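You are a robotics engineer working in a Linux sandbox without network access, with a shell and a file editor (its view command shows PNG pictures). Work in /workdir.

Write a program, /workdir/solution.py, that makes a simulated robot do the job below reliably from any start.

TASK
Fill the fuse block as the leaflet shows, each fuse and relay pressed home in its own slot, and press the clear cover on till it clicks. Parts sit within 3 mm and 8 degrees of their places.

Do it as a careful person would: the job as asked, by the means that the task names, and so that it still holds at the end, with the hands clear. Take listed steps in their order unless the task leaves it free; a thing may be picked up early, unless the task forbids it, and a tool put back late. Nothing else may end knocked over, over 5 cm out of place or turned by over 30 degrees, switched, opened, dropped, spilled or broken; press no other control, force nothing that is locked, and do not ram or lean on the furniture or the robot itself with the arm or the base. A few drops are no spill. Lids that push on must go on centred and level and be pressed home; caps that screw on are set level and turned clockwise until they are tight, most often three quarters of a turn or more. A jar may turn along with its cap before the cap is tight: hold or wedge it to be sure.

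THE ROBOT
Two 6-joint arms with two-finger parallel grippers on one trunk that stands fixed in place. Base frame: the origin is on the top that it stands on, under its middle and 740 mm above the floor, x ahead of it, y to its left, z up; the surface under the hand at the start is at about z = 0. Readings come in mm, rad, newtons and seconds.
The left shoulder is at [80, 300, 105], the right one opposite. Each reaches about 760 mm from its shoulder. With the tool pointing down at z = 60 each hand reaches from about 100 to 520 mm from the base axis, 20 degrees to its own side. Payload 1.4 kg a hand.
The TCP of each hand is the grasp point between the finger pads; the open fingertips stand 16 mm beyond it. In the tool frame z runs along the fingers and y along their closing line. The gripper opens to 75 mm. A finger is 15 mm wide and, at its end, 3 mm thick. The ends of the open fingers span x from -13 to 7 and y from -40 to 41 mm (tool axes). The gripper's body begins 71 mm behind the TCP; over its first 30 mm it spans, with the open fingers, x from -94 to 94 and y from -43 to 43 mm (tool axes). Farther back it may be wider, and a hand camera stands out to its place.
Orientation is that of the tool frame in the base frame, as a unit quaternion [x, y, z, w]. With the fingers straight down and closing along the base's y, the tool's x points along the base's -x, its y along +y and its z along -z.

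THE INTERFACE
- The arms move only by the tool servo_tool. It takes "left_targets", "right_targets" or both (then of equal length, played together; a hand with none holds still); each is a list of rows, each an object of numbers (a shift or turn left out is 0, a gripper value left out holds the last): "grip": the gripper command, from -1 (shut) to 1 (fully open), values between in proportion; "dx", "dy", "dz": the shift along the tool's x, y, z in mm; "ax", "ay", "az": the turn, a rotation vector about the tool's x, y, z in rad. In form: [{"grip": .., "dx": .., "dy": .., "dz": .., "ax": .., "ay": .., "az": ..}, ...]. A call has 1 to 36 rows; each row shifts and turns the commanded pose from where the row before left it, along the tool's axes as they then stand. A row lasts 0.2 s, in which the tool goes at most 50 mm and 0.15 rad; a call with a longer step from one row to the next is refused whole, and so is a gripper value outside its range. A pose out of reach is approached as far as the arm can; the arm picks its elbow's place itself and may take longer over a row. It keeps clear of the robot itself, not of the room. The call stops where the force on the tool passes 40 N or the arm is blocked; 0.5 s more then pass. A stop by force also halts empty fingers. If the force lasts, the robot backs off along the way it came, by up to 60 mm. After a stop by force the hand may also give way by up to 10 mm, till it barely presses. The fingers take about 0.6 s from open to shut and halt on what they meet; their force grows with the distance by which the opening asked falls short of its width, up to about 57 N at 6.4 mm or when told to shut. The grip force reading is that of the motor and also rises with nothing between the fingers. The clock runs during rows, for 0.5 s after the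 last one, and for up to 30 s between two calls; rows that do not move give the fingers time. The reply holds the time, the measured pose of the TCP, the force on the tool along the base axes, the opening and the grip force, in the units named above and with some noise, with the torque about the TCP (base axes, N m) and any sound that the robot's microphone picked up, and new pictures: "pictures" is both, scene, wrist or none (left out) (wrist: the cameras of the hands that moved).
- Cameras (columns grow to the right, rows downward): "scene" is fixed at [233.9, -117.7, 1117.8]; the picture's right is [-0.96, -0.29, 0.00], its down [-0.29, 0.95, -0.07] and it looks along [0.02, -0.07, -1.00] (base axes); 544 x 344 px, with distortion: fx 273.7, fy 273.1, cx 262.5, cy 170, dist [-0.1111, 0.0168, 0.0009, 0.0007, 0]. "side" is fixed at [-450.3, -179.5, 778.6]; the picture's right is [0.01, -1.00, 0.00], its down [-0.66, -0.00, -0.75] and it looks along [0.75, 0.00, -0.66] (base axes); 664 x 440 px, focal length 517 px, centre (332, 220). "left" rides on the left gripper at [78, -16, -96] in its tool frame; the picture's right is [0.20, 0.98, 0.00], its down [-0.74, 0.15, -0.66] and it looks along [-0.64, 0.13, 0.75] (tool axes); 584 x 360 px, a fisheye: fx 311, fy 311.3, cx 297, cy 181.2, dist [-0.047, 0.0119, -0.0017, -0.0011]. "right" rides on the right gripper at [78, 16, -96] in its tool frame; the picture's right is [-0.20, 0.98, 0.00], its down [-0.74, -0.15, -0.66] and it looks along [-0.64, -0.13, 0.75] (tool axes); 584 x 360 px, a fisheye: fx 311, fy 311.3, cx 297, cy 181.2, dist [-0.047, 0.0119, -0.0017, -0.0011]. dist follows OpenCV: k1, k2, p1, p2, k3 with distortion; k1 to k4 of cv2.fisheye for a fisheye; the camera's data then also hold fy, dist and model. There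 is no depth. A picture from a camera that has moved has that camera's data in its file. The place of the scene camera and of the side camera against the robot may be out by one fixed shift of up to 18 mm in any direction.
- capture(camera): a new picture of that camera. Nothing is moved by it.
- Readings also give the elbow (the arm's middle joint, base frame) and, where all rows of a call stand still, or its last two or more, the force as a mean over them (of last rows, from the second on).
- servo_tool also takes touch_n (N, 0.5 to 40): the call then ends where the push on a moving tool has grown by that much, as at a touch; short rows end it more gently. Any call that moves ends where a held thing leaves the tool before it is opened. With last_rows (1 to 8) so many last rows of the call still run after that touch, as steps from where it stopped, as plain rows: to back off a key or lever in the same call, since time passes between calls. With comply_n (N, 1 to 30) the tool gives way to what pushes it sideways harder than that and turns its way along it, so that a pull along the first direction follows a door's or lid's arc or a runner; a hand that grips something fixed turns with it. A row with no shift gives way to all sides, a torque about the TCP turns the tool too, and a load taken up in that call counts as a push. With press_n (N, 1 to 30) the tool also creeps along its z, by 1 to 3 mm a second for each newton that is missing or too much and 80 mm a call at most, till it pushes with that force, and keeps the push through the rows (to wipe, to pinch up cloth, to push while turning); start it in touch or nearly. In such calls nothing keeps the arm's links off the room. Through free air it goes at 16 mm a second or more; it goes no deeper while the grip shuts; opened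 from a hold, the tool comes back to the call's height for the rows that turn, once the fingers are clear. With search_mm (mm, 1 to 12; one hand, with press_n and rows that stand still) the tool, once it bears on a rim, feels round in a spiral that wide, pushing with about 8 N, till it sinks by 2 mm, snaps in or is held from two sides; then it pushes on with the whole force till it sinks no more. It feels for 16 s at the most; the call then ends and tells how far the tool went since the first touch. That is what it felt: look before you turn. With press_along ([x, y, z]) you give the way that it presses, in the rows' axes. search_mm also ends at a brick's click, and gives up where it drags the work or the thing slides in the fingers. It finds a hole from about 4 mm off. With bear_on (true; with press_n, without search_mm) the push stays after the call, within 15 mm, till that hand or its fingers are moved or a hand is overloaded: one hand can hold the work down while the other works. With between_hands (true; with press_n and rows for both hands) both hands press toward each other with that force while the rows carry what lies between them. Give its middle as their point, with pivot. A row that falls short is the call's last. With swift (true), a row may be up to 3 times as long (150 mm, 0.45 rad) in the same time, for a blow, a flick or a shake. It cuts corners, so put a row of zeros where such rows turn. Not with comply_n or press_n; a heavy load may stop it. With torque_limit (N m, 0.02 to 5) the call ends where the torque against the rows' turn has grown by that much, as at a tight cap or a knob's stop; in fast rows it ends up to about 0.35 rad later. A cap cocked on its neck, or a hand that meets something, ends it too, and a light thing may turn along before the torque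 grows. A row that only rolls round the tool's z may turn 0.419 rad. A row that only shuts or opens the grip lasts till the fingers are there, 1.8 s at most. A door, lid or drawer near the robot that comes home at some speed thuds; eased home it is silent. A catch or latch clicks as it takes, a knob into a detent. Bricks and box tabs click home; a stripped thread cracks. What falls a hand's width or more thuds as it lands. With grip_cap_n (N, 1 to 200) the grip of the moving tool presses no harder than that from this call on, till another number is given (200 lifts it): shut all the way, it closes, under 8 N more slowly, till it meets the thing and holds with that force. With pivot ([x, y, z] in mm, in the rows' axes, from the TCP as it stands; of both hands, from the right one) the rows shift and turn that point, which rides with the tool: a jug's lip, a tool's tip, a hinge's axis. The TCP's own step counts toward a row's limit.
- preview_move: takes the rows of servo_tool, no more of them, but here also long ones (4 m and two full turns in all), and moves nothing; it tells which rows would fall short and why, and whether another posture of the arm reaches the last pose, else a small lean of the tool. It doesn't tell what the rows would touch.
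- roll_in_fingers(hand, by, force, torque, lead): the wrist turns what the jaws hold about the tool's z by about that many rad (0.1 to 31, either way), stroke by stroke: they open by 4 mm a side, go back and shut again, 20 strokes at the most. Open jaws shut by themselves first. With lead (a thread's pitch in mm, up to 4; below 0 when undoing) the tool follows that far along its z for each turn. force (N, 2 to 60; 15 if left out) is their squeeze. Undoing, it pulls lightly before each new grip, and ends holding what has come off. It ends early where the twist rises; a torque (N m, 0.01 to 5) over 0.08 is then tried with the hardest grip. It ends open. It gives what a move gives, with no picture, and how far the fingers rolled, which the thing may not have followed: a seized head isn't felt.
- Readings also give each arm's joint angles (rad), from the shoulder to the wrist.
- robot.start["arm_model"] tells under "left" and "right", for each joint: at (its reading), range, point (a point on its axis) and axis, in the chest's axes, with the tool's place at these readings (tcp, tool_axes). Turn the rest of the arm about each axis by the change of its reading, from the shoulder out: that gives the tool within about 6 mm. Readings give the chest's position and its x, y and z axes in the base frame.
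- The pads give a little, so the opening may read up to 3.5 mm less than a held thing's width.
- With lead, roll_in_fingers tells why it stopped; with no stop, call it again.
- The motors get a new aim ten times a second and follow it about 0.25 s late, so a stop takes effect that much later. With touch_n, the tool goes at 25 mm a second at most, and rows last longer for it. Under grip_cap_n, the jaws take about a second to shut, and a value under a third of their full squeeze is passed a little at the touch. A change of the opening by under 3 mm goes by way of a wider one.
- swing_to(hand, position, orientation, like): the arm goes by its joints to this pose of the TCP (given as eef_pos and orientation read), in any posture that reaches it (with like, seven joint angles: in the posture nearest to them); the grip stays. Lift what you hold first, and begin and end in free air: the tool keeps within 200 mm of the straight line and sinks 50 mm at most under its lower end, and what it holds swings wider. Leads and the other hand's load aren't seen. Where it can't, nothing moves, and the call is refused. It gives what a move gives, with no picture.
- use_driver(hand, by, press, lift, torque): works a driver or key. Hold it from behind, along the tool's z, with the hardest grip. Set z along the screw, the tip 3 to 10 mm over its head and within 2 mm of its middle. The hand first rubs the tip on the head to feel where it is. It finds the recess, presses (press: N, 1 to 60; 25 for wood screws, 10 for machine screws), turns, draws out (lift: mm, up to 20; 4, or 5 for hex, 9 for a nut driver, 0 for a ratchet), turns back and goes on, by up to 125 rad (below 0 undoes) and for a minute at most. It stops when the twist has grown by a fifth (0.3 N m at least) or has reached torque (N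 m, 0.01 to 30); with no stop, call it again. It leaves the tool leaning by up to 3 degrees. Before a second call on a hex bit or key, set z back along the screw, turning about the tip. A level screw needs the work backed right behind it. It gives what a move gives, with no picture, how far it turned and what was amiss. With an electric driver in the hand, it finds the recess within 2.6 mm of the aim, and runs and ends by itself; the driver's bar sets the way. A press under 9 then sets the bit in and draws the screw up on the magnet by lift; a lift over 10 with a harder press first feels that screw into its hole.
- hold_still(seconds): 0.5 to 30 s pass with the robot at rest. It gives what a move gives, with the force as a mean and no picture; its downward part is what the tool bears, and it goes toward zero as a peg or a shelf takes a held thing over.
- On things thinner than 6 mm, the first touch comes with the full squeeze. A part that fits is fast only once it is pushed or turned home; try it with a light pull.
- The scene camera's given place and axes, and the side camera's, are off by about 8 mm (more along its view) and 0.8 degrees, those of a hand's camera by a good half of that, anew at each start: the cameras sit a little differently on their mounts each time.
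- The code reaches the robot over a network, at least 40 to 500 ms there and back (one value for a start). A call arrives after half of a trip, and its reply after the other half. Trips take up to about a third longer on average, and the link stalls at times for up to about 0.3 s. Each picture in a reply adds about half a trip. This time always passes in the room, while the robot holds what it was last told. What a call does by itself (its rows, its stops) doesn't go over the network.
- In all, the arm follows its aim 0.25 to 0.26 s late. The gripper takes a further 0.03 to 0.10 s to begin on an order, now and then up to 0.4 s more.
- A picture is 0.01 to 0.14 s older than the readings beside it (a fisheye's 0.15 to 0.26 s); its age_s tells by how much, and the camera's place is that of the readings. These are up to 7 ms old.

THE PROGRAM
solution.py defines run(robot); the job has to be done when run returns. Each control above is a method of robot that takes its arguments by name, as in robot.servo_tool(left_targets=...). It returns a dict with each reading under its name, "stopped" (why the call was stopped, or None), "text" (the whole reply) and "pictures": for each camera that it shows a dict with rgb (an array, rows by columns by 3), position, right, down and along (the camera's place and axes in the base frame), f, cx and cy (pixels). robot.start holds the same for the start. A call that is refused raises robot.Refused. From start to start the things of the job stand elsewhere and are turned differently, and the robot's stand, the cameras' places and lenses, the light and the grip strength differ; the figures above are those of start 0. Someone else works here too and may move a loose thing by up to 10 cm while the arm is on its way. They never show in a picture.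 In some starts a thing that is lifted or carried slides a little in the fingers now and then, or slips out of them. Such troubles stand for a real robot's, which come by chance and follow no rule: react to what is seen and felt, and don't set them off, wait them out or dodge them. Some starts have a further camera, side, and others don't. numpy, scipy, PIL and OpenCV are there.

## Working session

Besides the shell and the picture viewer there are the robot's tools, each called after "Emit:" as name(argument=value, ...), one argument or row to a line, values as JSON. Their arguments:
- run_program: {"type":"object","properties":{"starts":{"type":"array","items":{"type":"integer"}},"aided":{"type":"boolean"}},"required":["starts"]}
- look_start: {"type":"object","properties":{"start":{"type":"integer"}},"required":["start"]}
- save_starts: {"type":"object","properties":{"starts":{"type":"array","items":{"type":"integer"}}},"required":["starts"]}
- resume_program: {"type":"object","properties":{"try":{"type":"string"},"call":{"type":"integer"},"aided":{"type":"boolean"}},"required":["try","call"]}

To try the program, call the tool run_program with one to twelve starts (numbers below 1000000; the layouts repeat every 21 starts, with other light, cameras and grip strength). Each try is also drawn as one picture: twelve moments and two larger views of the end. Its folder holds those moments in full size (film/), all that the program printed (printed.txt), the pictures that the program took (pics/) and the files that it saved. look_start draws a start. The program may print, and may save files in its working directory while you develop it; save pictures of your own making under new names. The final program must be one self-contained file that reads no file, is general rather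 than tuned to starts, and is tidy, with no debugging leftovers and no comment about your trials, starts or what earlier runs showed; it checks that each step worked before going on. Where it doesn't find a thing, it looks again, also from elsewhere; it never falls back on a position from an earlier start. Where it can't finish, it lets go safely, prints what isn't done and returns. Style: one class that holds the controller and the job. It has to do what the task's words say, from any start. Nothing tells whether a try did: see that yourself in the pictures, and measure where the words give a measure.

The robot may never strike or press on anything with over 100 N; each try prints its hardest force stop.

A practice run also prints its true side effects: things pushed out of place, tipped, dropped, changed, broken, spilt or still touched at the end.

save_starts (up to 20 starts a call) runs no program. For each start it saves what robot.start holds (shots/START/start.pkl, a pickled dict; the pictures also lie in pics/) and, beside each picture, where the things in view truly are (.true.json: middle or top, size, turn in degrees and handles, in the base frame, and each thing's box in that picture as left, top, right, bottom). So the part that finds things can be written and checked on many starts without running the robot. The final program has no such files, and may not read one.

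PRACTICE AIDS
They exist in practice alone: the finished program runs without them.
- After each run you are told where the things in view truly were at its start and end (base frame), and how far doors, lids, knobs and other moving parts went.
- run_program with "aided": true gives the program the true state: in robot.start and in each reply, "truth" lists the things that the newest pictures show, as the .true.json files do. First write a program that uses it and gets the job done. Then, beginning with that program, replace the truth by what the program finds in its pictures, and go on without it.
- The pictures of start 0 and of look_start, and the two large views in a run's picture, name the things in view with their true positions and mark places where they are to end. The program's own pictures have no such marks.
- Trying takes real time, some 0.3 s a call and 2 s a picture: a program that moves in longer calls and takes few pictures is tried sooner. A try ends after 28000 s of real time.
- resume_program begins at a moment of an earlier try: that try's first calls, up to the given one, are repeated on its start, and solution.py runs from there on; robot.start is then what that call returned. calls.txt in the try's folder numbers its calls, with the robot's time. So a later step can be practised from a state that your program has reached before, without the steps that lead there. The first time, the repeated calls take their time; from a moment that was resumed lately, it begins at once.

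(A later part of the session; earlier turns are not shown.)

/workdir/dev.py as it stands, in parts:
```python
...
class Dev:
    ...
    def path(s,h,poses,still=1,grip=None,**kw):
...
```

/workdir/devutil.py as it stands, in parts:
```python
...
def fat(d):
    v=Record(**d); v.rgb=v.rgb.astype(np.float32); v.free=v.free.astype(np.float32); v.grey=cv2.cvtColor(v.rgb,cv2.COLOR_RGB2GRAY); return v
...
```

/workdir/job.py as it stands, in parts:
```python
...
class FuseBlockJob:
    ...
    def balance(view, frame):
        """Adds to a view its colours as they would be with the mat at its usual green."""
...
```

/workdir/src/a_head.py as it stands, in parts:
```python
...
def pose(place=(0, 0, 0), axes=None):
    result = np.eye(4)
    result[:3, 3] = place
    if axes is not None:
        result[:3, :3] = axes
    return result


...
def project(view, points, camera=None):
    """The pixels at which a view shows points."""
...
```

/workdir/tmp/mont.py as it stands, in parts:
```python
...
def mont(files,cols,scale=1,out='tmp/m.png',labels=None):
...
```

```bash
cd /workdir && cat src/c_calib.py src/d_scene.py src/y_job.py devutil.py
```

```text
    # ---- Pictures ----

    @staticmethod
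    def make_view(picture):
        left, _, right = np.linalg.svd(np.stack([picture[key] for key in ("right", "down", "along")], 1))
        rgb = np.asarray(picture["rgb"], np.float32)
        return Record(rgb=rgb, grey=cv2.cvtColor(rgb, cv2.COLOR_RGB2GRAY),
                      pose=pose(picture["position"], left @ right),
                      focal=np.array([picture["f"], picture.get("fy", picture["f"])]),
                      centre=np.array([picture["cx"], picture["cy"]]),
                      dist=np.r_[picture.get("dist", ()), np.zeros(5)], fisheye=picture.get("model") == "fisheye",
                      arm=None, free=np.ones(rgb.shape[:2], np.float32))

    def look(self, arm):
        """A view from a hand's camera, taken at rest, with its true pose and the gripper masked out."""
        self.send(arm, [], still=1, pictures="wrist")
        view = self.make_view(self.reply["pictures"][arm.name])
        view.arm, view.joints, view.opening = arm, self.joints(arm), self.width(arm)
        view.pose = self.camera(arm, view.joints)
        self.mask_gripper(view)
        return view

    def mask_gripper(self, view):
        arm = view.arm
        camera = arm.mount @ nudge(arm.mount_error)
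        hidden = np.zeros(view.grey.shape, np.uint8)
        pieces = [np.array([(x, side * (view.opening / 2 + y), z) for z, back, thickness in pair
                            for x in (back, FINGER_FRONT) for y in (-0.5, thickness)])
                  for side in (-1, 1) for pair in zip(FINGER_PROFILE, FINGER_PROFILE[1:])]
        pieces += [corners((-98, y, -95), (9, y + 13, -55)) for y in range(-65, 65, 13)]
        for piece in pieces:
            cv2.fillConvexPoly(hidden, cv2.convexHull(np.round(project(view, piece, camera)).astype(np.int32)), 1)
        reach = 3 if arm.calibrated else 41
        view.free = 1 - cv2.dilate(hidden, np.ones((reach, reach), np.uint8)).astype(np.float32)

    def viewpoint(self, arm, target, distance, axes, up=0.25):
        """The posture that shows a target from a distance, `up` rad from the picture's middle, or None."""
        sight = axes @ arm.mount[:3, :3] @ (0, -np.sin(up), np.cos(up))
        joints = self.joints_for(arm, pose(target - distance * sight - axes @ arm.mount[:3, 3], axes), 0.06)
        if joints is None or sight[2] > -0.4:
            return None
        hand = np.vstack([self.hand_points(arm, FULL_OPENING), arm.load])
        return joints if self.room(arm, joints, self.furniture(), hand) > (12 if arm.calibrated else 35) else None

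    # ---- The block, and calibrating the arms on it ----

    @staticmethod
    def draw_face():
        """The block's face as its sockets are printed, and the patches of it that can be matched."""
        points = grid(MAP_SIZE, 4 * MAP_SCALE)
        face, patches = np.full(points.shape[:2], 22, np.float32), []

        def paint(x, y, width, depth, grey):
            face[np.ix_(np.abs(points[:, 0, 1] - y) < depth / 2, np.abs(points[0, :, 0] - x) < width / 2)] = grey

        for kind, _, x, y in PLAN:
            (width, depth), slots = SOCKETS[kind]
            paint(x, y, width, depth, 60)
            for dx, dy, wide, deep in slots:
                paint(x + dx, y + dy, wide + 2.4, deep + 2.4, 130)
                paint(x + dx, y + dy, wide, deep, 19)
            if kind == "relay":
                paint(x, y - 14.4, 22.2, 2.2, 175)
            patches.append((x, y + 1.5, width + 6, depth + 3))
        face = cv2.resize(face, None, fx=0.25, fy=0.25, interpolation=cv2.INTER_AREA)
        return cv2.GaussianBlur(face, (0, 0), 1.5), patches

    def learn_labels(self, views):
        """Adds the printed labels to the face, so that it is known with the sockets filled."""
        points = apply(self.block, grid(MAP_SIZE, MAP_SCALE))
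        total, weights = self.face * 1e-9, 1e-9
        for view in views:
            pixels = project(view, points, self.block @ view.in_block)
            sight = apply(self.block, view.in_block[:3, 3]) - points
            distance = np.linalg.norm(sight, axis=-1)
            weight = sample(view.free, pixels) * (sight[..., 2] / distance * (150 / distance) ** 2) ** 3
            total, weights = total + weight * sample(view.grey, pixels), weights + weight
        self.face = (total / weights).astype(np.float32)
        self.face_patches += [(x, y - SOCKETS[kind][0][1] / 2 - 5, 32, 9) for kind, _, x, y in PLAN]

    def search_block(self, view, middle, reach, yaws):
        """Score and pose of the best match of the whole block within reach of a place."""
        scale = 0.5
        points = grid(PLATE_SIZE, scale)
        template = np.zeros(points.shape[:2], np.float32)
        inside = (np.abs(points[..., :2]) < np.array(FACE_SIZE) / 2).all(-1)
        face = cv2.GaussianBlur(self.face, (0, 0), 4)
        template[inside] = sample(face, (points[inside][:, :2] + np.array(MAP_SIZE) / 2) * MAP_SCALE)
        for kind, _, x, y in PLAN:
            template[(np.abs(points[..., :2] - (x, y - SOCKETS[kind][0][1] / 2 - 5, )) < (13, 2.5)).all(-1)] = 100
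        template[~inside] = 80
        template = cv2.GaussianBlur(template, (0, 0), 1)[4:-4, 13:-13]
        area = grid(np.array(template.shape[::-1]) / scale + 2 * reach, scale)
        best = (-1.0, None)
        for yaw in yaws:
            frame = pose((*middle[:2], FACE_Z), turn(Z * yaw))
            pixels = project(view, apply(frame, area))
            image, free = sample(view.grey, pixels), sample(view.free, pixels)
            level = np.percentile(image[free > 0.5], 60) if free.max() > 0.5 else 1
            image = np.where(free > 0.5, np.minimum(image, 1.3 * level), 0.5 * level).astype(np.float32)
            score, offset = best_match(cv2.GaussianBlur(image, (0, 0), 0.7), template)
            if score > best[0]:
                best = (score, frame @ pose((*offset / scale, 0)))
        return best

    def sight_block(self, view, block, reaches=(4, 1.5)):
        """Fits the camera's pose in the block's frame to the printed face; False if too little of it shows."""
        camera = inverse(block) @ view.pose
        for reach in reaches:
            points, pixels = [], []
            for x, y, width, depth in self.face_patches:
                patch = grid((width, depth), MAP_SCALE) + (x, y, 0)
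                template = sample(self.face, (patch[..., :2] + np.array(MAP_SIZE) / 2) * MAP_SCALE - 0.5)
                window = grid((np.array(template.shape[::-1]) + 2 * round(reach * MAP_SCALE)) / MAP_SCALE, MAP_SCALE)
                score, offset = best_match(sample(view.grey, project(view, window + (x, y, 0), camera)), template)
                shift = np.r_[offset / MAP_SCALE, 0]
                if score > 0.7 and sample(view.free, project(view, patch[::3, ::3] + shift, camera)).min() > 0.5:
                    points.append((x, y, 0))
                    pixels.append(project(view, shift + (x, y, 0), camera))
            if len(points) < 5 or np.linalg.svd(points - np.mean(points, 0))[1][1] < 15:
                return False

            def misses(values, start=camera):
                return (project(view, points, start @ nudge(values)) - pixels).ravel()

            fit = least_squares(lambda values: np.r_[misses(values), values / (50, 50, 50, 0.3, 0.3, 0.3)],
                                np.zeros(6), loss="cauchy", f_scale=0.5, x_scale=(1, 1, 1, 0.005, 0.005, 0.005))
            camera = camera @ nudge(fit.x)
        if np.median(np.abs(fit.fun[:-6])) > 0.3:
            return False
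        view.in_block, view.spread = camera, 0.2 ** 2 * np.linalg.inv(fit.jac.T @ fit.jac)
        return True

    def find_fingertips(self, view):
        """Notes the pixels of the open fingertips, where they stand out from what is behind them."""
        arm = view.arm
        camera = arm.mount @ nudge(arm.mount_error)
        for side in (-1, 1):
            mark = (TIP_MARK + Y * FULL_OPENING / 2) * (1, side, 1)
            expected, behind = project(view, [mark, mark - 5 * Z], camera)
            along = unit(expected - behind)
            across = np.array([-along[1], along[0]])
            window = grid((70, 70), 4)
            pixels = expected + window[..., :1] * across - window[..., 1:2] * along
            image = sample(view.grey, pixels)
            dark, light = np.percentile(image[-40:], 10), np.percentile(image[:60], 20)
            if light < 1.8 * dark + 15 or np.percentile(image[:60], 90) > 1.3 * light:
                continue
            count, labels, stats, _ = cv2.connectedComponentsWithStats((image < (dark + light) / 2).astype(np.uint8))
            finger = 1 + np.argmax(stats[1:, cv2.CC_STAT_AREA])
            top = stats[finger, cv2.CC_STAT_TOP]
            end = (labels == finger) & (np.arange(len(image)) < top + 12)[:, None]
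            if 8 < top < 240 and 120 < end.sum() < 400:
                arm.tip_pixels.append((side, pixels[end].mean(0)))

    def adjust(self):
        """Fits the block's place, the joints' zeros and the cameras' mounts to all sightings so far."""
        arms = [arm for arm in self.arms if any(view.arm is arm for view in self.sightings)]
        start = np.r_[self.block[:2, 3], heading(self.block[:, 0]),
                      np.ravel([(arm.offsets, arm.mount_error) for arm in arms])]
        usual = np.tile(np.r_[np.full(6, 1.5 * DEG), np.full(3, 4.0), np.full(3, 0.6 * DEG)], len(arms))
        weights, tips = [], []
        for view in self.sightings:
            here = self.camera(view.arm, view.joints)
            play = slopes(lambda joints: difference(here, self.camera(view.arm, joints)), view.joints)
            play = play * DEG * np.array([0.13, 0.05, 0.05, 0.07, 0.07, 0.07])
            weights.append(np.linalg.cholesky(np.linalg.inv(view.spread + play @ play.T)).T)
        for arm, side in product(arms, (-1, 1)):
            seen = [pixel for which, pixel in arm.tip_pixels if which == side]
            if seen:
                lens = next(view for view in self.sightings if view.arm is arm)
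                tips.append((arm, lens, (TIP_MARK + Y * FULL_OPENING / 2) * (1, side, 1), np.median(seen, 0)))

        def misses(values):
            self.block = pose((*values[:2], FACE_Z), turn(Z * values[2]))
            for arm, own in zip(arms, values[3:].reshape(-1, 12)):
                arm.offsets, arm.mount_error = own[:6], own[6:]
            result = [weight @ difference(self.camera(view.arm, view.joints), self.block @ view.in_block)
                      for view, weight in zip(self.sightings, weights)]
            result += [(project(lens, mark, arm.mount @ nudge(arm.mount_error)) - pixel) / 0.3
                       for arm, lens, mark, pixel in tips]
            return np.concatenate(result + [values[3:] / usual])

        fit = least_squares(misses, start, loss="soft_l1", f_scale=2.0, x_scale=np.r_[5, 5, 0.02, usual], max_nfev=30)
        return np.sqrt(np.mean(misses(fit.x) ** 2))

    def calibration_posture(self, arm):
        """The posture showing the block that differs most from those in which this arm has seen it."""
        used = [view.joints for view in self.sightings if view.arm is arm] + arm.tried
        options = []
        outward = heading(self.block[:3, 3] - arm.base)
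        for _ in range(1500):
            axes = downward(outward + self.random.uniform(-2.0, 2.0), self.random.uniform(-0.5, 0.7),
                            self.random.uniform(-0.7, 0.7))
            joints = self.viewpoint(arm, self.block[:3, 3], self.random.uniform(170, 330), axes, 0.3)
            if joints is not None and apply(inverse(self.block), self.camera(arm, joints)[:3, 3])[2] > 120:
                options.append(joints)
            if len(options) == 40:
                break
        if not options:
            raise Setback("the %s hand cannot look at the block" % arm.name)
        if not used:
            return min(options, key=lambda joints: self.camera(arm, joints)[2, 2] + abs(joints[5]) / 3)
        return max(options, key=lambda joints: np.linalg.norm((used - joints) * (2, 2, 2, 2, 1.5, 0.8), axis=1).min())

    def calibrate(self, arm, wanted):
        """Looks at the block from many sides, to learn where the hand truly is for what its joints read."""
        self.set_opening(arm, FULL_OPENING)
        arm.tried, seen = [], 0
        for _ in range(2 * wanted):
            arm.tried.append(self.calibration_posture(arm))
            try:
                self.travel(arm, arm.tried[-1], still=1)
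            except Setback:
                continue
            view = self.look(arm)
            self.find_fingertips(view)
            yaw = heading(self.block[:, 0])
            wide = seen < 2
            _, block = self.search_block(view, self.block[:3, 3], 70 if wide else 20,
                                         yaw + DEG * (np.arange(-9, 10, 1.5) if wide else np.arange(-2, 3, 2)))
            if self.sight_block(view, block, (7, 3, 1.5)):
                self.sightings.append(view)
                self.adjust()
                seen += 1
                arm.calibrated = seen >= 4 and len({side for side, _ in arm.tip_pixels}) == 2
            if seen >= wanted and arm.calibrated:
                return
        if not arm.calibrated:
            raise Setback("the %s hand could not be calibrated on the block" % arm.name)

    # ---- The table ----

    @staticmethod
    def balance(view, frame):
        """Adds to a view its colours as they would be with the mat at its usual green."""
        points = apply(frame, grid((900, 700), 0.1) * (1, 1, 0)) * (1, 1, 0)
        pixels = project(view, points)
        colours = sample(view.rgb, pixels)[sample(view.free, pixels) > 0.99]
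        tints = np.log(colours[:, ::2] + 2) - np.log(colours[:, 1:2] + 2)
        green = (tints[:, 0] < -0.2) & (tints[:, 1] < -0.08) & (colours[:, 1] > 25)
        mat = np.median(colours[green], 0) if green.sum() > 30 else MAT
        view.colours = view.rgb * (MAT / mat).astype(np.float32)
        tint = np.log(view.colours[..., ::2] + 4) - np.log(view.colours[..., 1:2] + 4)
        view.off_mat = np.linalg.norm(tint - np.log((MAT[::2] + 4) / (MAT[1] + 4)), axis=-1).astype(np.float32)

    def find_leaflet(self, view, block):
        """The middle of the leaflet's lower edge: where white board rises from the mat behind the block."""
        white = (view.off_mat > 0.2) & (view.colours.min(-1) > MAT[1])
        evidence = cv2.GaussianBlur((white * 1.0 - (view.off_mat < 0.15)).astype(np.float32) * view.free, (0, 0), 1)
        slope = np.array([0, np.sin(27 * DEG), np.cos(27 * DEG)])
        row, column = np.linspace(-200, 200, 21)[:, None] * X, np.linspace(10, 130, 9)[:, None] * slope
        points = np.vstack([row + 8 * slope, column - 203 * X, column + 203 * X,
                            row - 8 * Y, column - 220 * X, column + 220 * X])
        signs = np.repeat((1, -1), len(points) // 2)
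        best = (-np.inf, block @ pose((0, 270, -FACE_Z)))
        for size, scale, yaws in (((500, 340), 1 / 8, np.arange(-24, 25, 2)), ((20, 16), 0.5, np.arange(-2, 2.1, 0.5))):
            middle, places = best[1], grid(size, scale).reshape(-1, 3)
            for yaw in yaws:
                axes = turn(Z * yaw * DEG)
                scores = sample(evidence, project(view, apply(middle, places[:, None] + points @ axes.T))) @ signs
                if scores.max() > best[0]:
                    best = (scores.max(), middle @ pose(places[scores.argmax()], axes))
        return best[0] / len(points), best[1]

    # ---- The job ----

    def park(self, arm):
        self.travel(arm, np.array([-arm.sign * 1.0, -0.6, 1.9, 1.2, 0, 0]))

    def get_bearings(self):
        """Finds the block and the leaflet, and calibrates the arm that is nearer to the block."""
        view = self.make_view(self.reply["pictures"]["scene"])
        _, self.block = self.search_block(view, np.array([300.0, 0]), 480, np.arange(0, 360, 5) * DEG)
        self.balance(view, self.block)
        _, self.leaflet = self.find_leaflet(view, self.block)
        behind = inverse(self.block) @ self.leaflet
        self.worker, self.helper = sorted(self.arms, key=lambda arm: np.linalg.norm(self.block[:3, 3] - arm.base))
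        self.park(self.helper)
        self.calibrate(self.worker, 10)
        self.leaflet = self.block @ behind

import sys,pickle,copy,time; sys.path[:0]=['/workdir','/workdir/tmp']
from job import *
import job
np.set_printoptions(precision=2,suppress=True,linewidth=200)
def slim(v):
    d={k:x for k,x in vars(v).items() if k not in('grey','colours','off_mat','arm','free','rgb')}
    d['rgb']=v.rgb.astype(np.uint8); d['free']=v.free.astype(np.uint8); d['arm']=v.arm.name if v.arm else None
    return d
def fat(d):
    v=Record(**d); v.rgb=v.rgb.astype(np.float32); v.free=v.free.astype(np.float32); v.grey=cv2.cvtColor(v.rgb,cv2.COLOR_RGB2GRAY); return v
def all_truth(start):
    from cam import truth
    f=[t for t in start['truth'] if t['name']=='leaflet'][0]
    for s in range(21):
        T=truth(s)
        if sum(any(t['name']==u['name'] and t['centre']==u['centre'] for u in T) for t in start['truth'])>=len(start['truth'])-1: return s,T
```

```bash
cd /workdir && cat tmp/mont.py cam.py && cat runs/008_start12/out.txt && python3 -c "
from devutil import *
for r in ('008_start4','008_start12'):
    L=pickle.load(open(f'runs/{r}/log.pkl','rb'))
    for i,(t,v) in enumerate(L['shots']): print(i,v['arm'],t['name'],t['centre'],t.get('yaw'),t.get('tilt'),t.get('size')) if i%2==0 else None
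"
```

```text
import cv2,sys,numpy as np
def mont(files,cols,scale=1,out='tmp/m.png',labels=None):
    ims=[cv2.imread(f) if isinstance(f,str) else f for f in files]
    ims=[cv2.resize(i,None,fx=scale,fy=scale,interpolation=cv2.INTER_CUBIC) for i in ims]
    h=max(i.shape[0] for i in ims); w=max(i.shape[1] for i in ims)
    rows=(len(ims)+cols-1)//cols
    M=np.zeros((rows*h,cols*w,3),np.uint8)
    for k,i in enumerate(ims):
        M[k//cols*h:k//cols*h+i.shape[0],k%cols*w:k%cols*w+i.shape[1]]=i
        if labels: cv2.putText(M,str(labels[k]),(k%cols*w+3,k//cols*h+14),0,0.5,(0,255,255),1)
    cv2.imwrite(out,M)
if __name__=='__main__':
    mont(sys.argv[4:],int(sys.argv[2]),float(sys.argv[3]),sys.argv[1],labels=[f.split('/')[-1] for f in sys.argv[4:]])
import numpy as np, cv2, json, pickle, glob
def loadpic(path):
    d=json.load(open(path.replace('.png','.json')))
    d['rgb']=cv2.imread(path)[:,:,::-1].copy()
    for k in('position','right','down','along'): d[k]=np.array(d[k],float)
    return d
def camR(p):
    R=np.stack([p['right'],p['down'],p['along']],1)
    u,_,v=np.linalg.svd(R); return u@v
def proj_cam(p,X):
    X=np.asarray(X,float); x,y,z=X[...,0],X[...,1],X[...,2]
    k=p.get('dist'); m=p.get('model')
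    if m=='fisheye':
        r=np.hypot(x,y)+1e-12; t=np.arctan2(r,z); t2=t*t
        s=t*(1+t2*(k[0]+t2*(k[1]+t2*(k[2]+t2*k[3]))))/r; a,b=x*s,y*s
    else:
        a,b=x/z,y/z
        if k is not None:
            r2=a*a+b*b; s=1+r2*(k[0]+r2*(k[1]+r2*k[4]))
            a,b=a*s+2*k[2]*a*b+k[3]*(r2+2*a*a),b*s+k[2]*(r2+2*b*b)+2*k[3]*a*b
    return np.stack([p['f']*a+p['cx'],p.get('fy',p['f'])*b+p['cy']],-1)
def proj(p,X,R=None,t=None):
    R=camR(p) if R is None else R; t=p['position'] if t is None else t
    return proj_cam(p,(np.asarray(X,float)-t)@R)
def warp(p,o,ex,ey,w,h,s,R=None,t=None):
    u,v=np.meshgrid(np.arange(int(w*s))/s,np.arange(int(h*s))/s)
    X=np.array(o,float)+u[...,None]*np.array(ex)+v[...,None]*np.array(ey)
    m=proj(p,X,R,t).astype(np.float32)
    return cv2.remap(p['rgb'],m[...,0],m[...,1],cv2.INTER_CUBIC)
def truth(s):
    o={}
    for ss in (s%21,s%21+21):
        for f in glob.glob(f'/workdir/shots/{ss}/pics/*.true.json'):
            for t in json.load(open(f))['things']: o[(t['name'],tuple(t['centre']))]=t
    return list(o.values())
right 79.2 5.919004756 rms 1.2340176780444716 13 13 tips 2 [ 322.56 -218.54   44.  ] -89.76379854888664 [-0.    0.02 -0.88 -1.79  0.1   0.88] [-2.23  1.8   3.87] [-0.11  0.49 -0.16]
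left 335.8 21.305200813 rms 1.2529534926701216 23 10 tips 3 [ 320.22 -211.11   44.  ] -88.28122767165826 [ 2.12  0.78  0.03  2.42 -0.22  4.09] [ 6.13 -5.8   1.91] [0.48 0.28 0.25]
0 right red small fuse [398.0, -67.0, 10.0] -113.0 0 [19.0, 5.0, 19.0]
2 right blue small fuse [364.0, -59.0, 3.0] 112.0 90 [19.0, 5.0, 19.0]
4 right red small fuse [247.0, -146.0, 3.0] 130.0 90 [19.0, 5.0, 19.0]
6 right green maxi fuse [296.0, 46.0, 5.0] 3.0 90 [29.0, 9.0, 34.0]
8 right green maxi fuse [345.0, -20.0, 5.0] 166.0 90 [29.0, 9.0, 34.0]
10 right grey cube relay [455.0, -519.0, 19.0] -38.0 0 [28.0, 28.0, 38.0]
12 right grey cube relay [458.0, -472.0, 14.0] -115.0 90 [28.0, 28.0, 38.0]
14 right clear fuse cover [609.0, -307.0, 33.0] 138.0 0 [197.0, 127.0, 66.0]
16 right fuse holder [184.0, -23.0, 9.0] -38.0 0 [200.0, 92.0, 18.0]
18 right relay holder [534.0, -442.0, 9.0] -45.0 0 [200.0, 56.0, 18.0]
20 right blue small fuse [187.0, -165.0, 10.0] -68.0 0 [19.0, 5.0, 19.0]
22 left yellow small fuse [185.0, 113.0, 10.0] 54.0 0 [19.0, 5.0, 19.0]
24 left orange maxi fuse [193.0, 55.0, 5.0] 91.0 90 [29.0, 9.0, 34.0]
0 right red small fuse [350.0, -20.0, 22.0] 0.0 0 [19.0, 5.0, 19.0]
2 right blue small fuse [201.0, -174.0, 10.0] -53.0 0 [19.0, 5.0, 19.0]
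4 right yellow small fuse [326.0, -106.0, 13.0] 50.0 90 [19.0, 5.0, 19.0]
6 right blue small fuse [407.0, -45.0, 10.0] -121.0 0 [19.0, 5.0, 19.0]
8 right red small fuse [232.0, -227.0, 13.0] 101.0 90 [19.0, 5.0, 19.0]
10 right orange maxi fuse [412.0, 22.0, 5.0] -122.0 90 [29.0, 9.0, 34.0]
12 right green maxi fuse [184.0, -26.0, 5.0] -11.0 90 [29.0, 9.0, 34.0]
14 right white cube relay [180.0, -314.0, 19.0] -100.0 0 [28.0, 28.0, 38.0]
16 right grey cube relay [135.0, -443.0, 19.0] 162.0 0 [28.0, 28.0, 38.0]
18 right grey cube relay [376.0, -424.0, 14.0] -73.0 90 [28.0, 28.0, 38.0]
20 right clear fuse cover [501.0, -524.0, 33.0] -171.0 0 [197.0, 127.0, 66.0]
22 right relay holder [287.0, -516.0, 9.0] -94.0 0 [200.0, 56.0, 18.0]
24 right fuse holder [305.0, 50.0, 9.0] -90.0 0 [200.0, 92.0, 18.0]
26 left green maxi fuse [276.0, 201.0, 5.0] -105.0 90 [29.0, 9.0, 34.0]
```

```bash
cd /workdir && cat > tmp/crops.py <<'E'
import sys; sys.path[:0]=['/workdir']
from devutil import *
from mont import mont
ims=[];lab=[]
for r in ('008_start4','008_start12'):
    L=pickle.load(open(f'runs/{r}/log.pkl','rb'))
    for i,(t,d) in enumerate(L['shots']):
        if sys.argv[1] not in t['name'] or (r=='008_start4' and d['arm']=='left'): continue
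        v=fat(d); p=project(v,t['centre']).round().astype(int); h=int(sys.argv[2])
        im=cv2.copyMakeBorder(d['rgb'][:,:,::-1],300,300,300,300,0)[p[1]+300-h:p[1]+300+h,p[0]+300-h:p[0]+300+h]
        ims.append(im[::-1,::-1].copy()); lab.append(f"{r[9:]}/{i} d{np.linalg.norm(v.pose[:3,3]-t['centre']):.0f} t{t.get('tilt')}")
mont(ims,int(sys.argv[3]),float(sys.argv[4]),'tmp/m.png',lab)
E
python3 tmp/crops.py small 40 6 3
```

```text
(no output)
```

View /workdir/tmp/m.png

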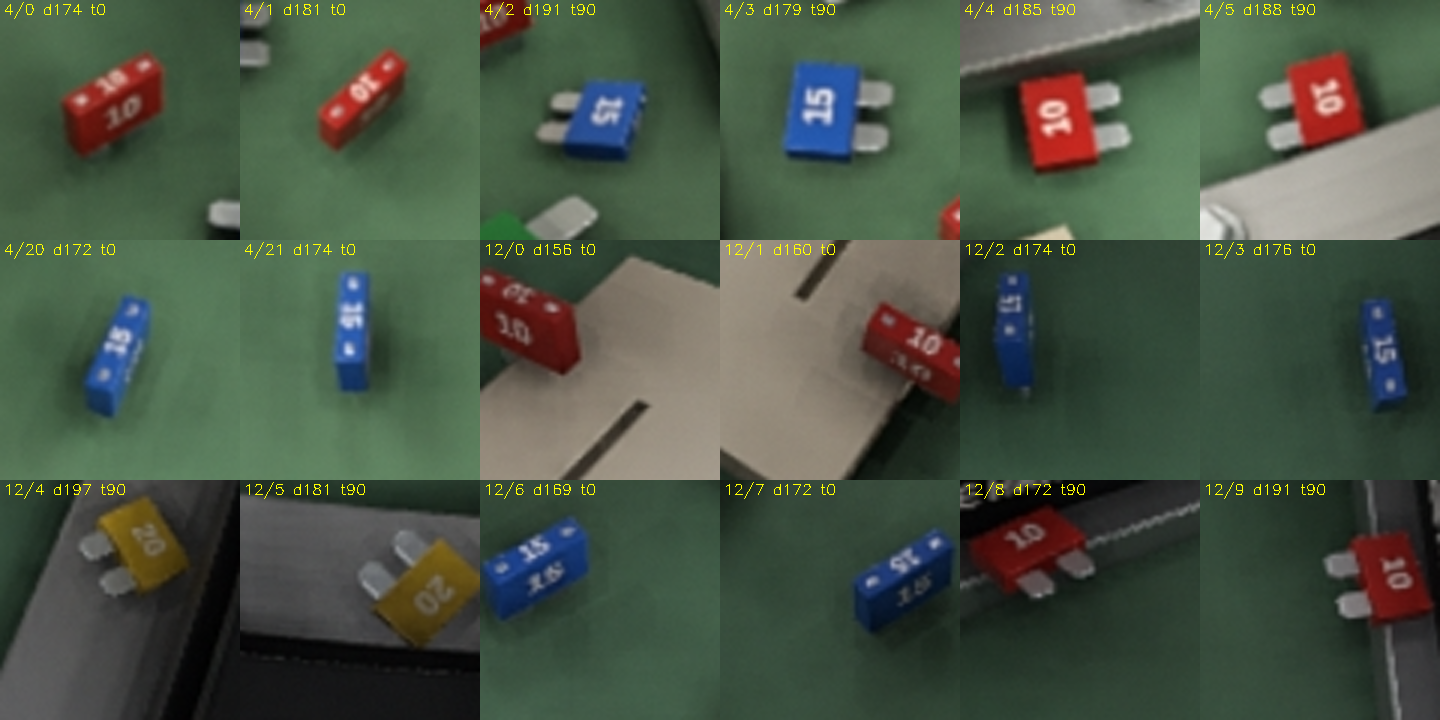

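```bash
cd /workdir && python3 tmp/crops.py maxi 55 5 2.6 && cp tmp/m.png tmp/m1.png && python3 tmp/crops.py cube 60 5 2.4 && cp tmp/m.png tmp/m2.png
```

```text
(no output)
```

View /workdir/tmp/m1.png

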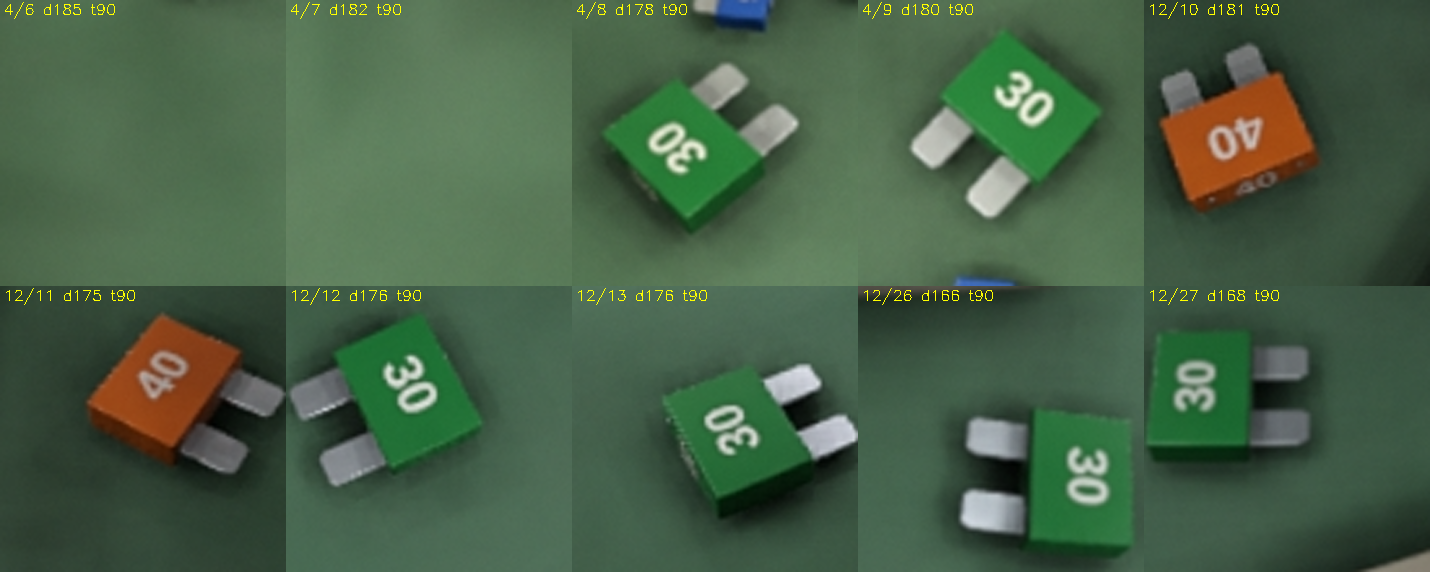

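View /workdir/tmp/m2.png

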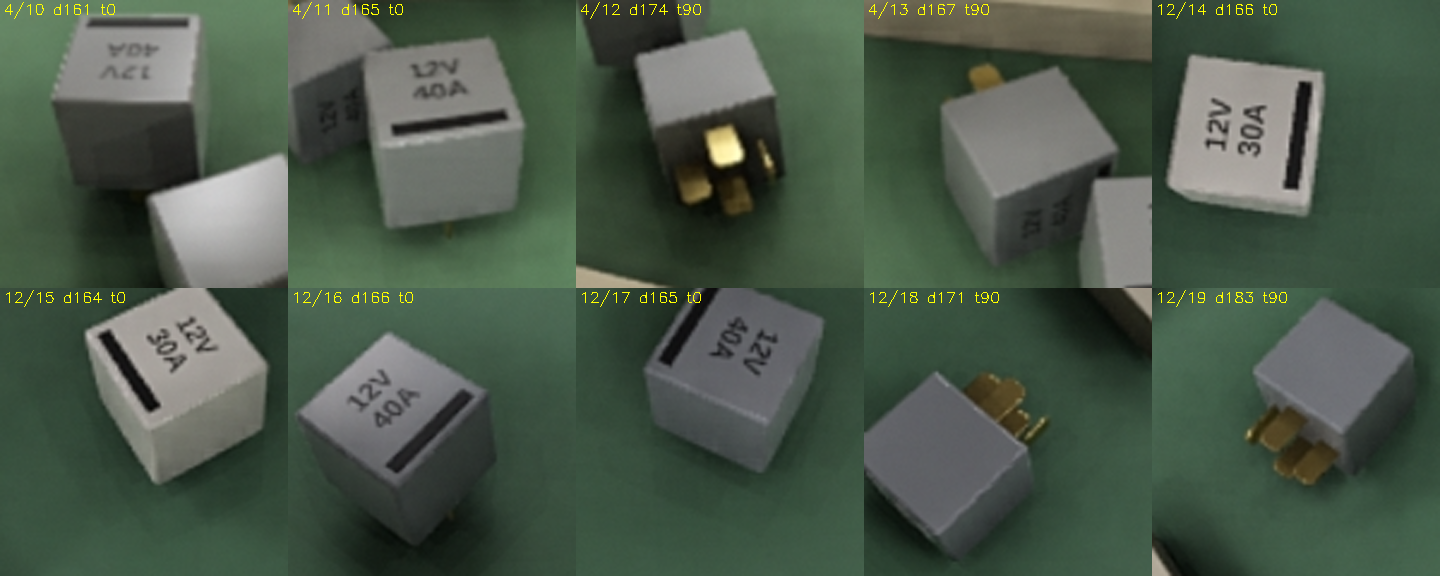

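```bash
cd /workdir && python3 tmp/crops.py cover 170 2 2 && cp tmp/m.png tmp/m1.png && python3 tmp/crops.py holder 170 4 1.1 && cp tmp/m.png tmp/m2.png
```

```text
(no output)
```

View /workdir/tmp/m1.png

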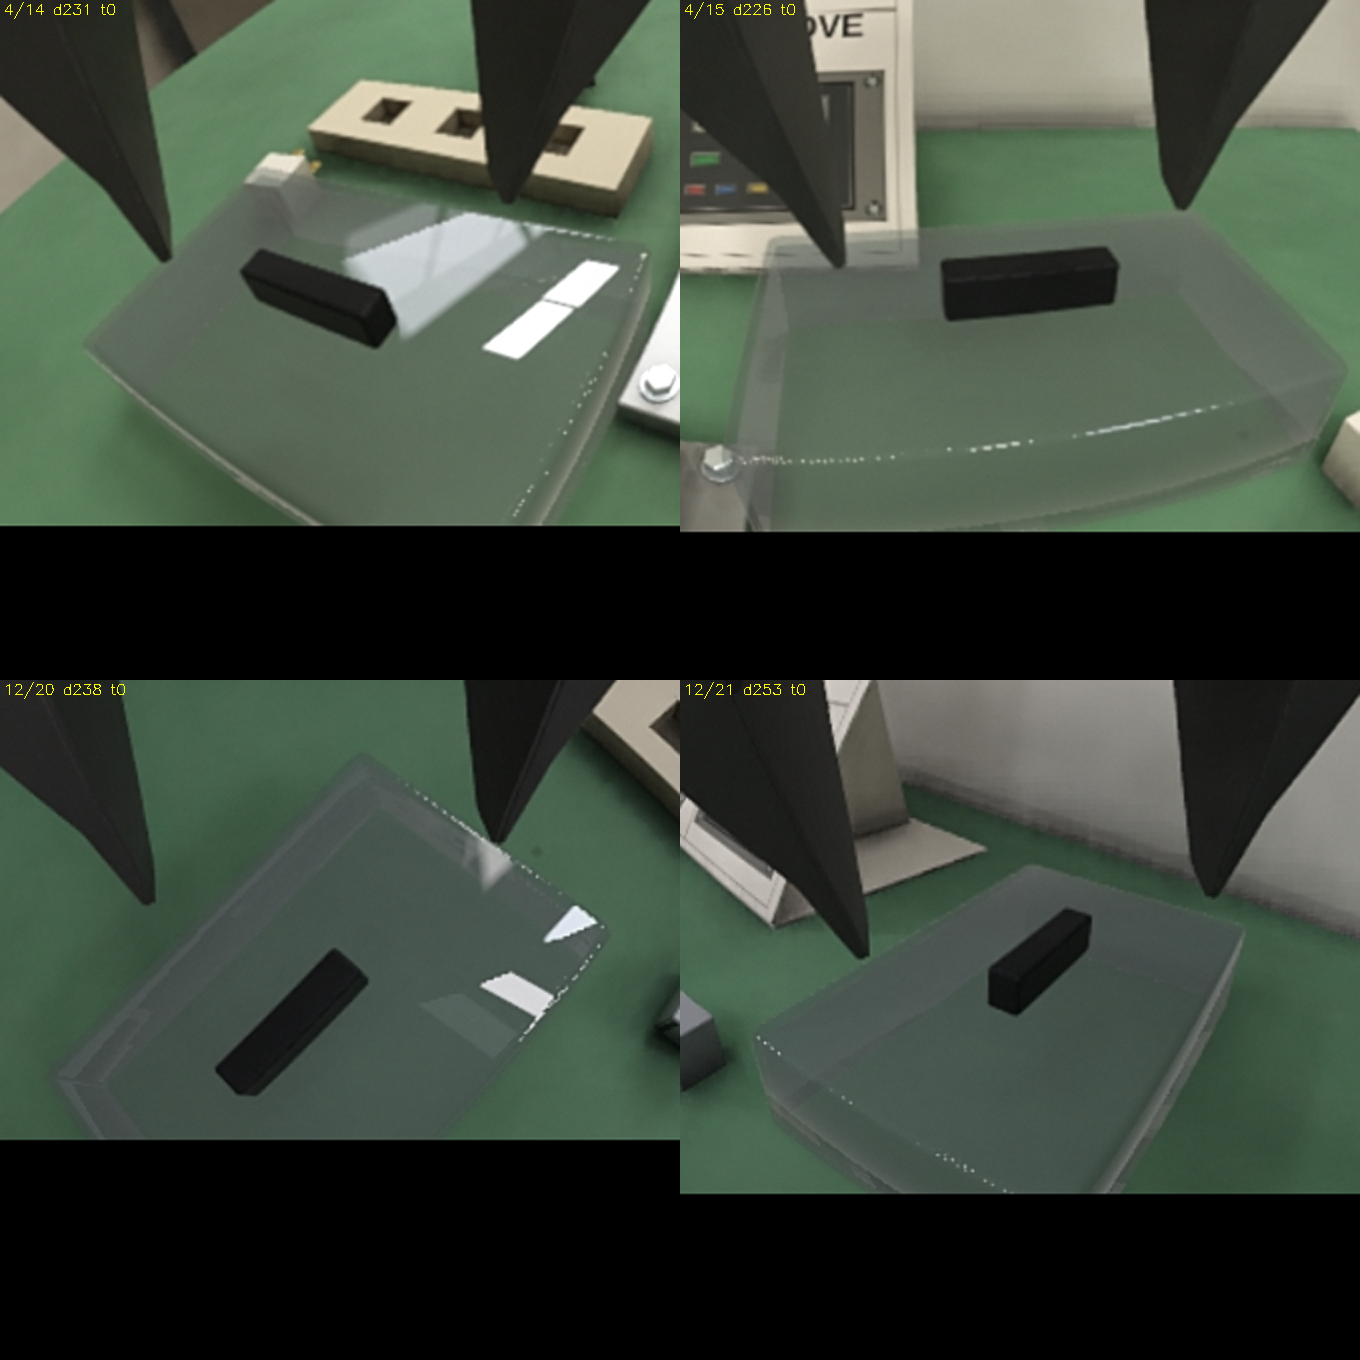

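View /workdir/tmp/m2.png

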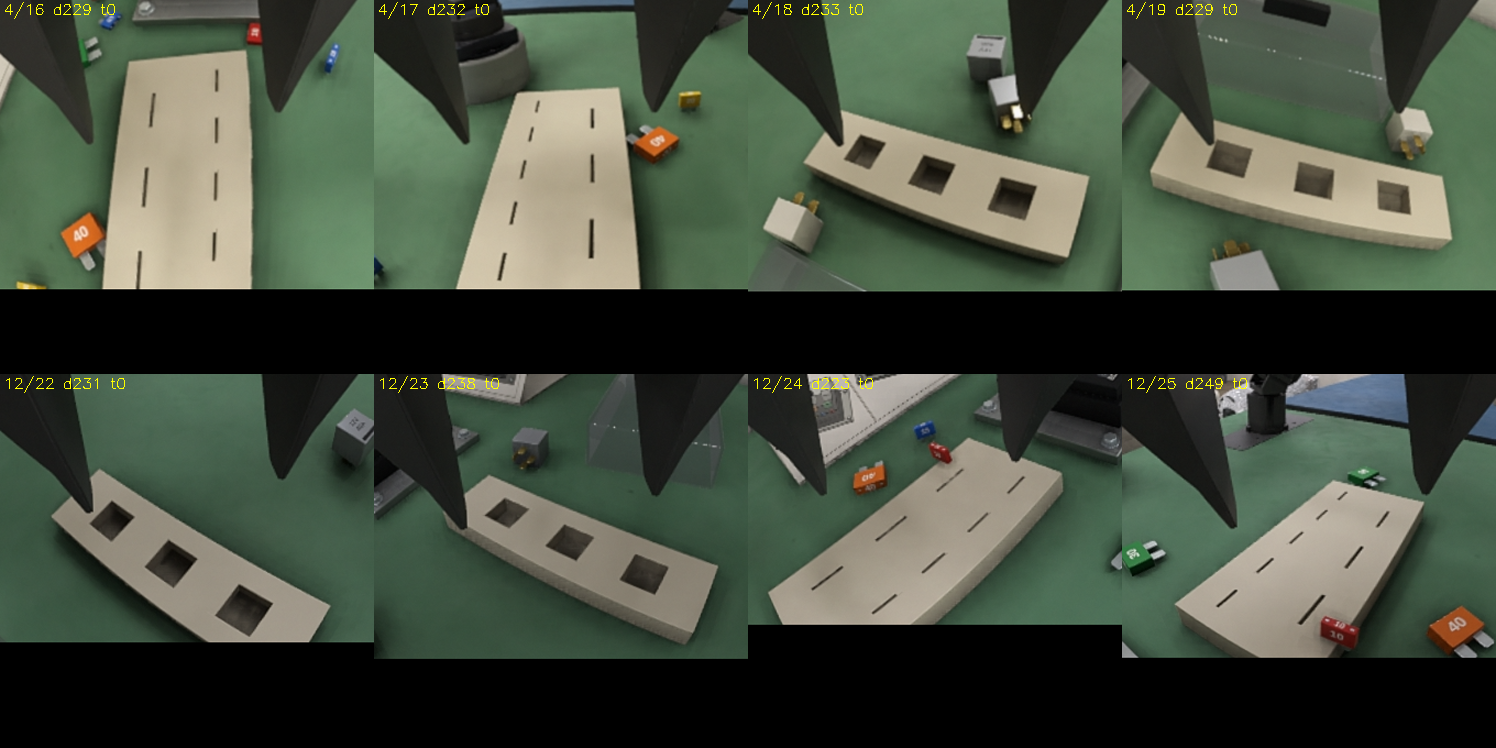

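```bash
cd /workdir
cat > tmp/col.py <<'E'
import sys; sys.path[:0]=['/workdir']
from devutil import *
J=FuseBlockJob
for r in ('008_start4','008_start12'):
    L=pickle.load(open(f'runs/{r}/log.pkl','rb'))
    for i,(t,d) in enumerate(L['shots']):
        if 'fuse' not in t['name'] or 'cover' in t['name'] or 'holder' in t['name']: continue
        v=fat(d); J.balance(v,L['block']); p=project(v,t['centre']).round().astype(int); h=45
        c=v.colours[max(p[1]-h,0):p[1]+h,max(p[0]-h,0):p[0]+h].reshape(-1,3)
        hsv=cv2.cvtColor(c[None]/255,cv2.COLOR_RGB2HSV)[0]
        m=hsv[:,1]>0.6
        if m.sum()<20: continue
        hh=(hsv[m,0]+30)%360-30
        print(r[9:],i,t['name'][:11],m.sum(),np.median(c[m],0).round(),np.percentile(hh,[10,50,90]).round(),np.percentile(hsv[m,1],[10,50,90]),'gain',(v.colours.sum((0,1))/v.rgb.sum((0,1))))
E
python3 tmp/col.py
```

```text
4 0 red small f 509 [79. 23. 16.] [  4.   6. 218.] [0.65 0.77 0.85] gain [0.81 0.89 0.93]
4 1 red small f 358 [108.  50.  47.] [  2.   8. 221.] [0.63 0.73 0.79] gain [0.99 1.03 1.15]
4 2 blue small  905 [36. 71. 48.] [  4. 134. 219.] [0.65 0.73 0.85] gain [0.83 0.91 0.96]
4 3 blue small  685 [ 37.  81. 166.] [  6. 219. 220.] [0.66 0.78 0.81] gain [0.89 0.94 1.04]
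4 4 red small f 568 [151.  36.  31.] [2. 2. 6.] [0.67 0.78 0.82] gain [0.84 0.89 0.98]
4 5 red small f 444 [146.  37.  33.] [2. 2. 4.] [0.66 0.78 0.82] gain [0.87 0.93 1.  ]
4 8 green maxi  1501 [ 33. 107.  52.] [133. 135. 136.] [0.64 0.69 0.72] gain [0.8  0.87 0.93]
4 9 green maxi  1347 [ 44. 138.  69.] [135. 136. 137.] [0.63 0.68 0.71] gain [1.01 1.06 1.18]
4 20 blue small  327 [ 41.  80. 148.] [213. 219. 221.] [0.63 0.72 0.79] gain [0.9  0.94 1.04]
4 21 blue small  248 [ 44.  83. 158.] [215. 219. 221.] [0.63 0.73 0.82] gain [0.92 0.96 1.06]
4 22 yellow smal 213 [57. 29. 10.] [24. 24. 31.] [0.69 0.81 1.  ] gain [1.04 1.15 1.26]
4 23 yellow smal 952 [189.  93.  30.] [20. 23. 24.] [0.75 0.84 0.9 ] gain [1.22 1.31 1.51]
4 24 orange maxi 444 [106.  59.  22.] [23. 24. 46.] [0.67 0.83 1.  ] gain [0.92 1.03 1.13]
12 0 red small f 570 [99. 25. 20.] [2. 4. 6.] [0.68 0.79 0.84] gain [1.19 1.23 1.26]
12 1 red small f 464 [105.  31.  29.] [1. 3. 8.] [0.64 0.74 0.8 ] gain [1.19 1.2  1.25]
12 2 blue small  305 [ 23.  53. 102.] [210. 217. 220.] [0.63 0.73 0.87] gain [1.21 1.29 1.26]
12 3 blue small  262 [ 33.  60. 117.] [213. 221. 223.] [0.62 0.7  0.76] gain [1.14 1.15 1.2 ]
12 4 yellow smal 429 [130. 108.  29.] [46. 47. 48.] [0.64 0.78 0.83] gain [1.34 1.4  1.4 ]
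12 5 yellow smal 469 [112.  91.  27.] [44. 45. 46.] [0.66 0.77 0.8 ] gain [1.29 1.32 1.35]
12 6 blue small  529 [ 22.  52. 104.] [214. 218. 220.] [0.65 0.79 0.84] gain [0.97 1.03 1.03]
12 7 blue small  467 [13. 31. 61.] [212. 217. 221.] [0.65 0.77 0.86] gain [1.08 1.11 1.13]
12 8 red small f 579 [93. 19. 17.] [-0.  1.  3.] [0.7  0.82 0.87] gain [1.26 1.28 1.32]
12 9 red small f 462 [120.  27.  25.] [0. 1. 2.] [0.67 0.79 0.83] gain [1.26 1.27 1.32]
12 10 orange maxi 1698 [194.  92.  28.] [22. 23. 24.] [0.72 0.86 0.88] gain [1.2  1.22 1.27]
12 11 orange maxi 1711 [151.  73.  26.] [21. 22. 23.] [0.71 0.82 0.87] gain [1.11 1.14 1.15]
12 12 green maxi  1615 [ 35. 125.  61.] [137. 137. 138.] [0.65 0.72 0.74] gain [1.1  1.13 1.16]
12 13 green maxi  1131 [ 37. 103.  54.] [132. 135. 136.] [0.61 0.64 0.82] gain [0.97 1.   1.  ]
12 26 green maxi  1131 [ 42. 122.  64.] [135. 136. 137.] [0.61 0.65 0.69] gain [1.07 1.08 1.1 ]
12 27 green maxi  1123 [ 38. 132.  66.] [136. 137. 138.] [0.65 0.71 0.76] gain [1.35 1.32 1.38]
```

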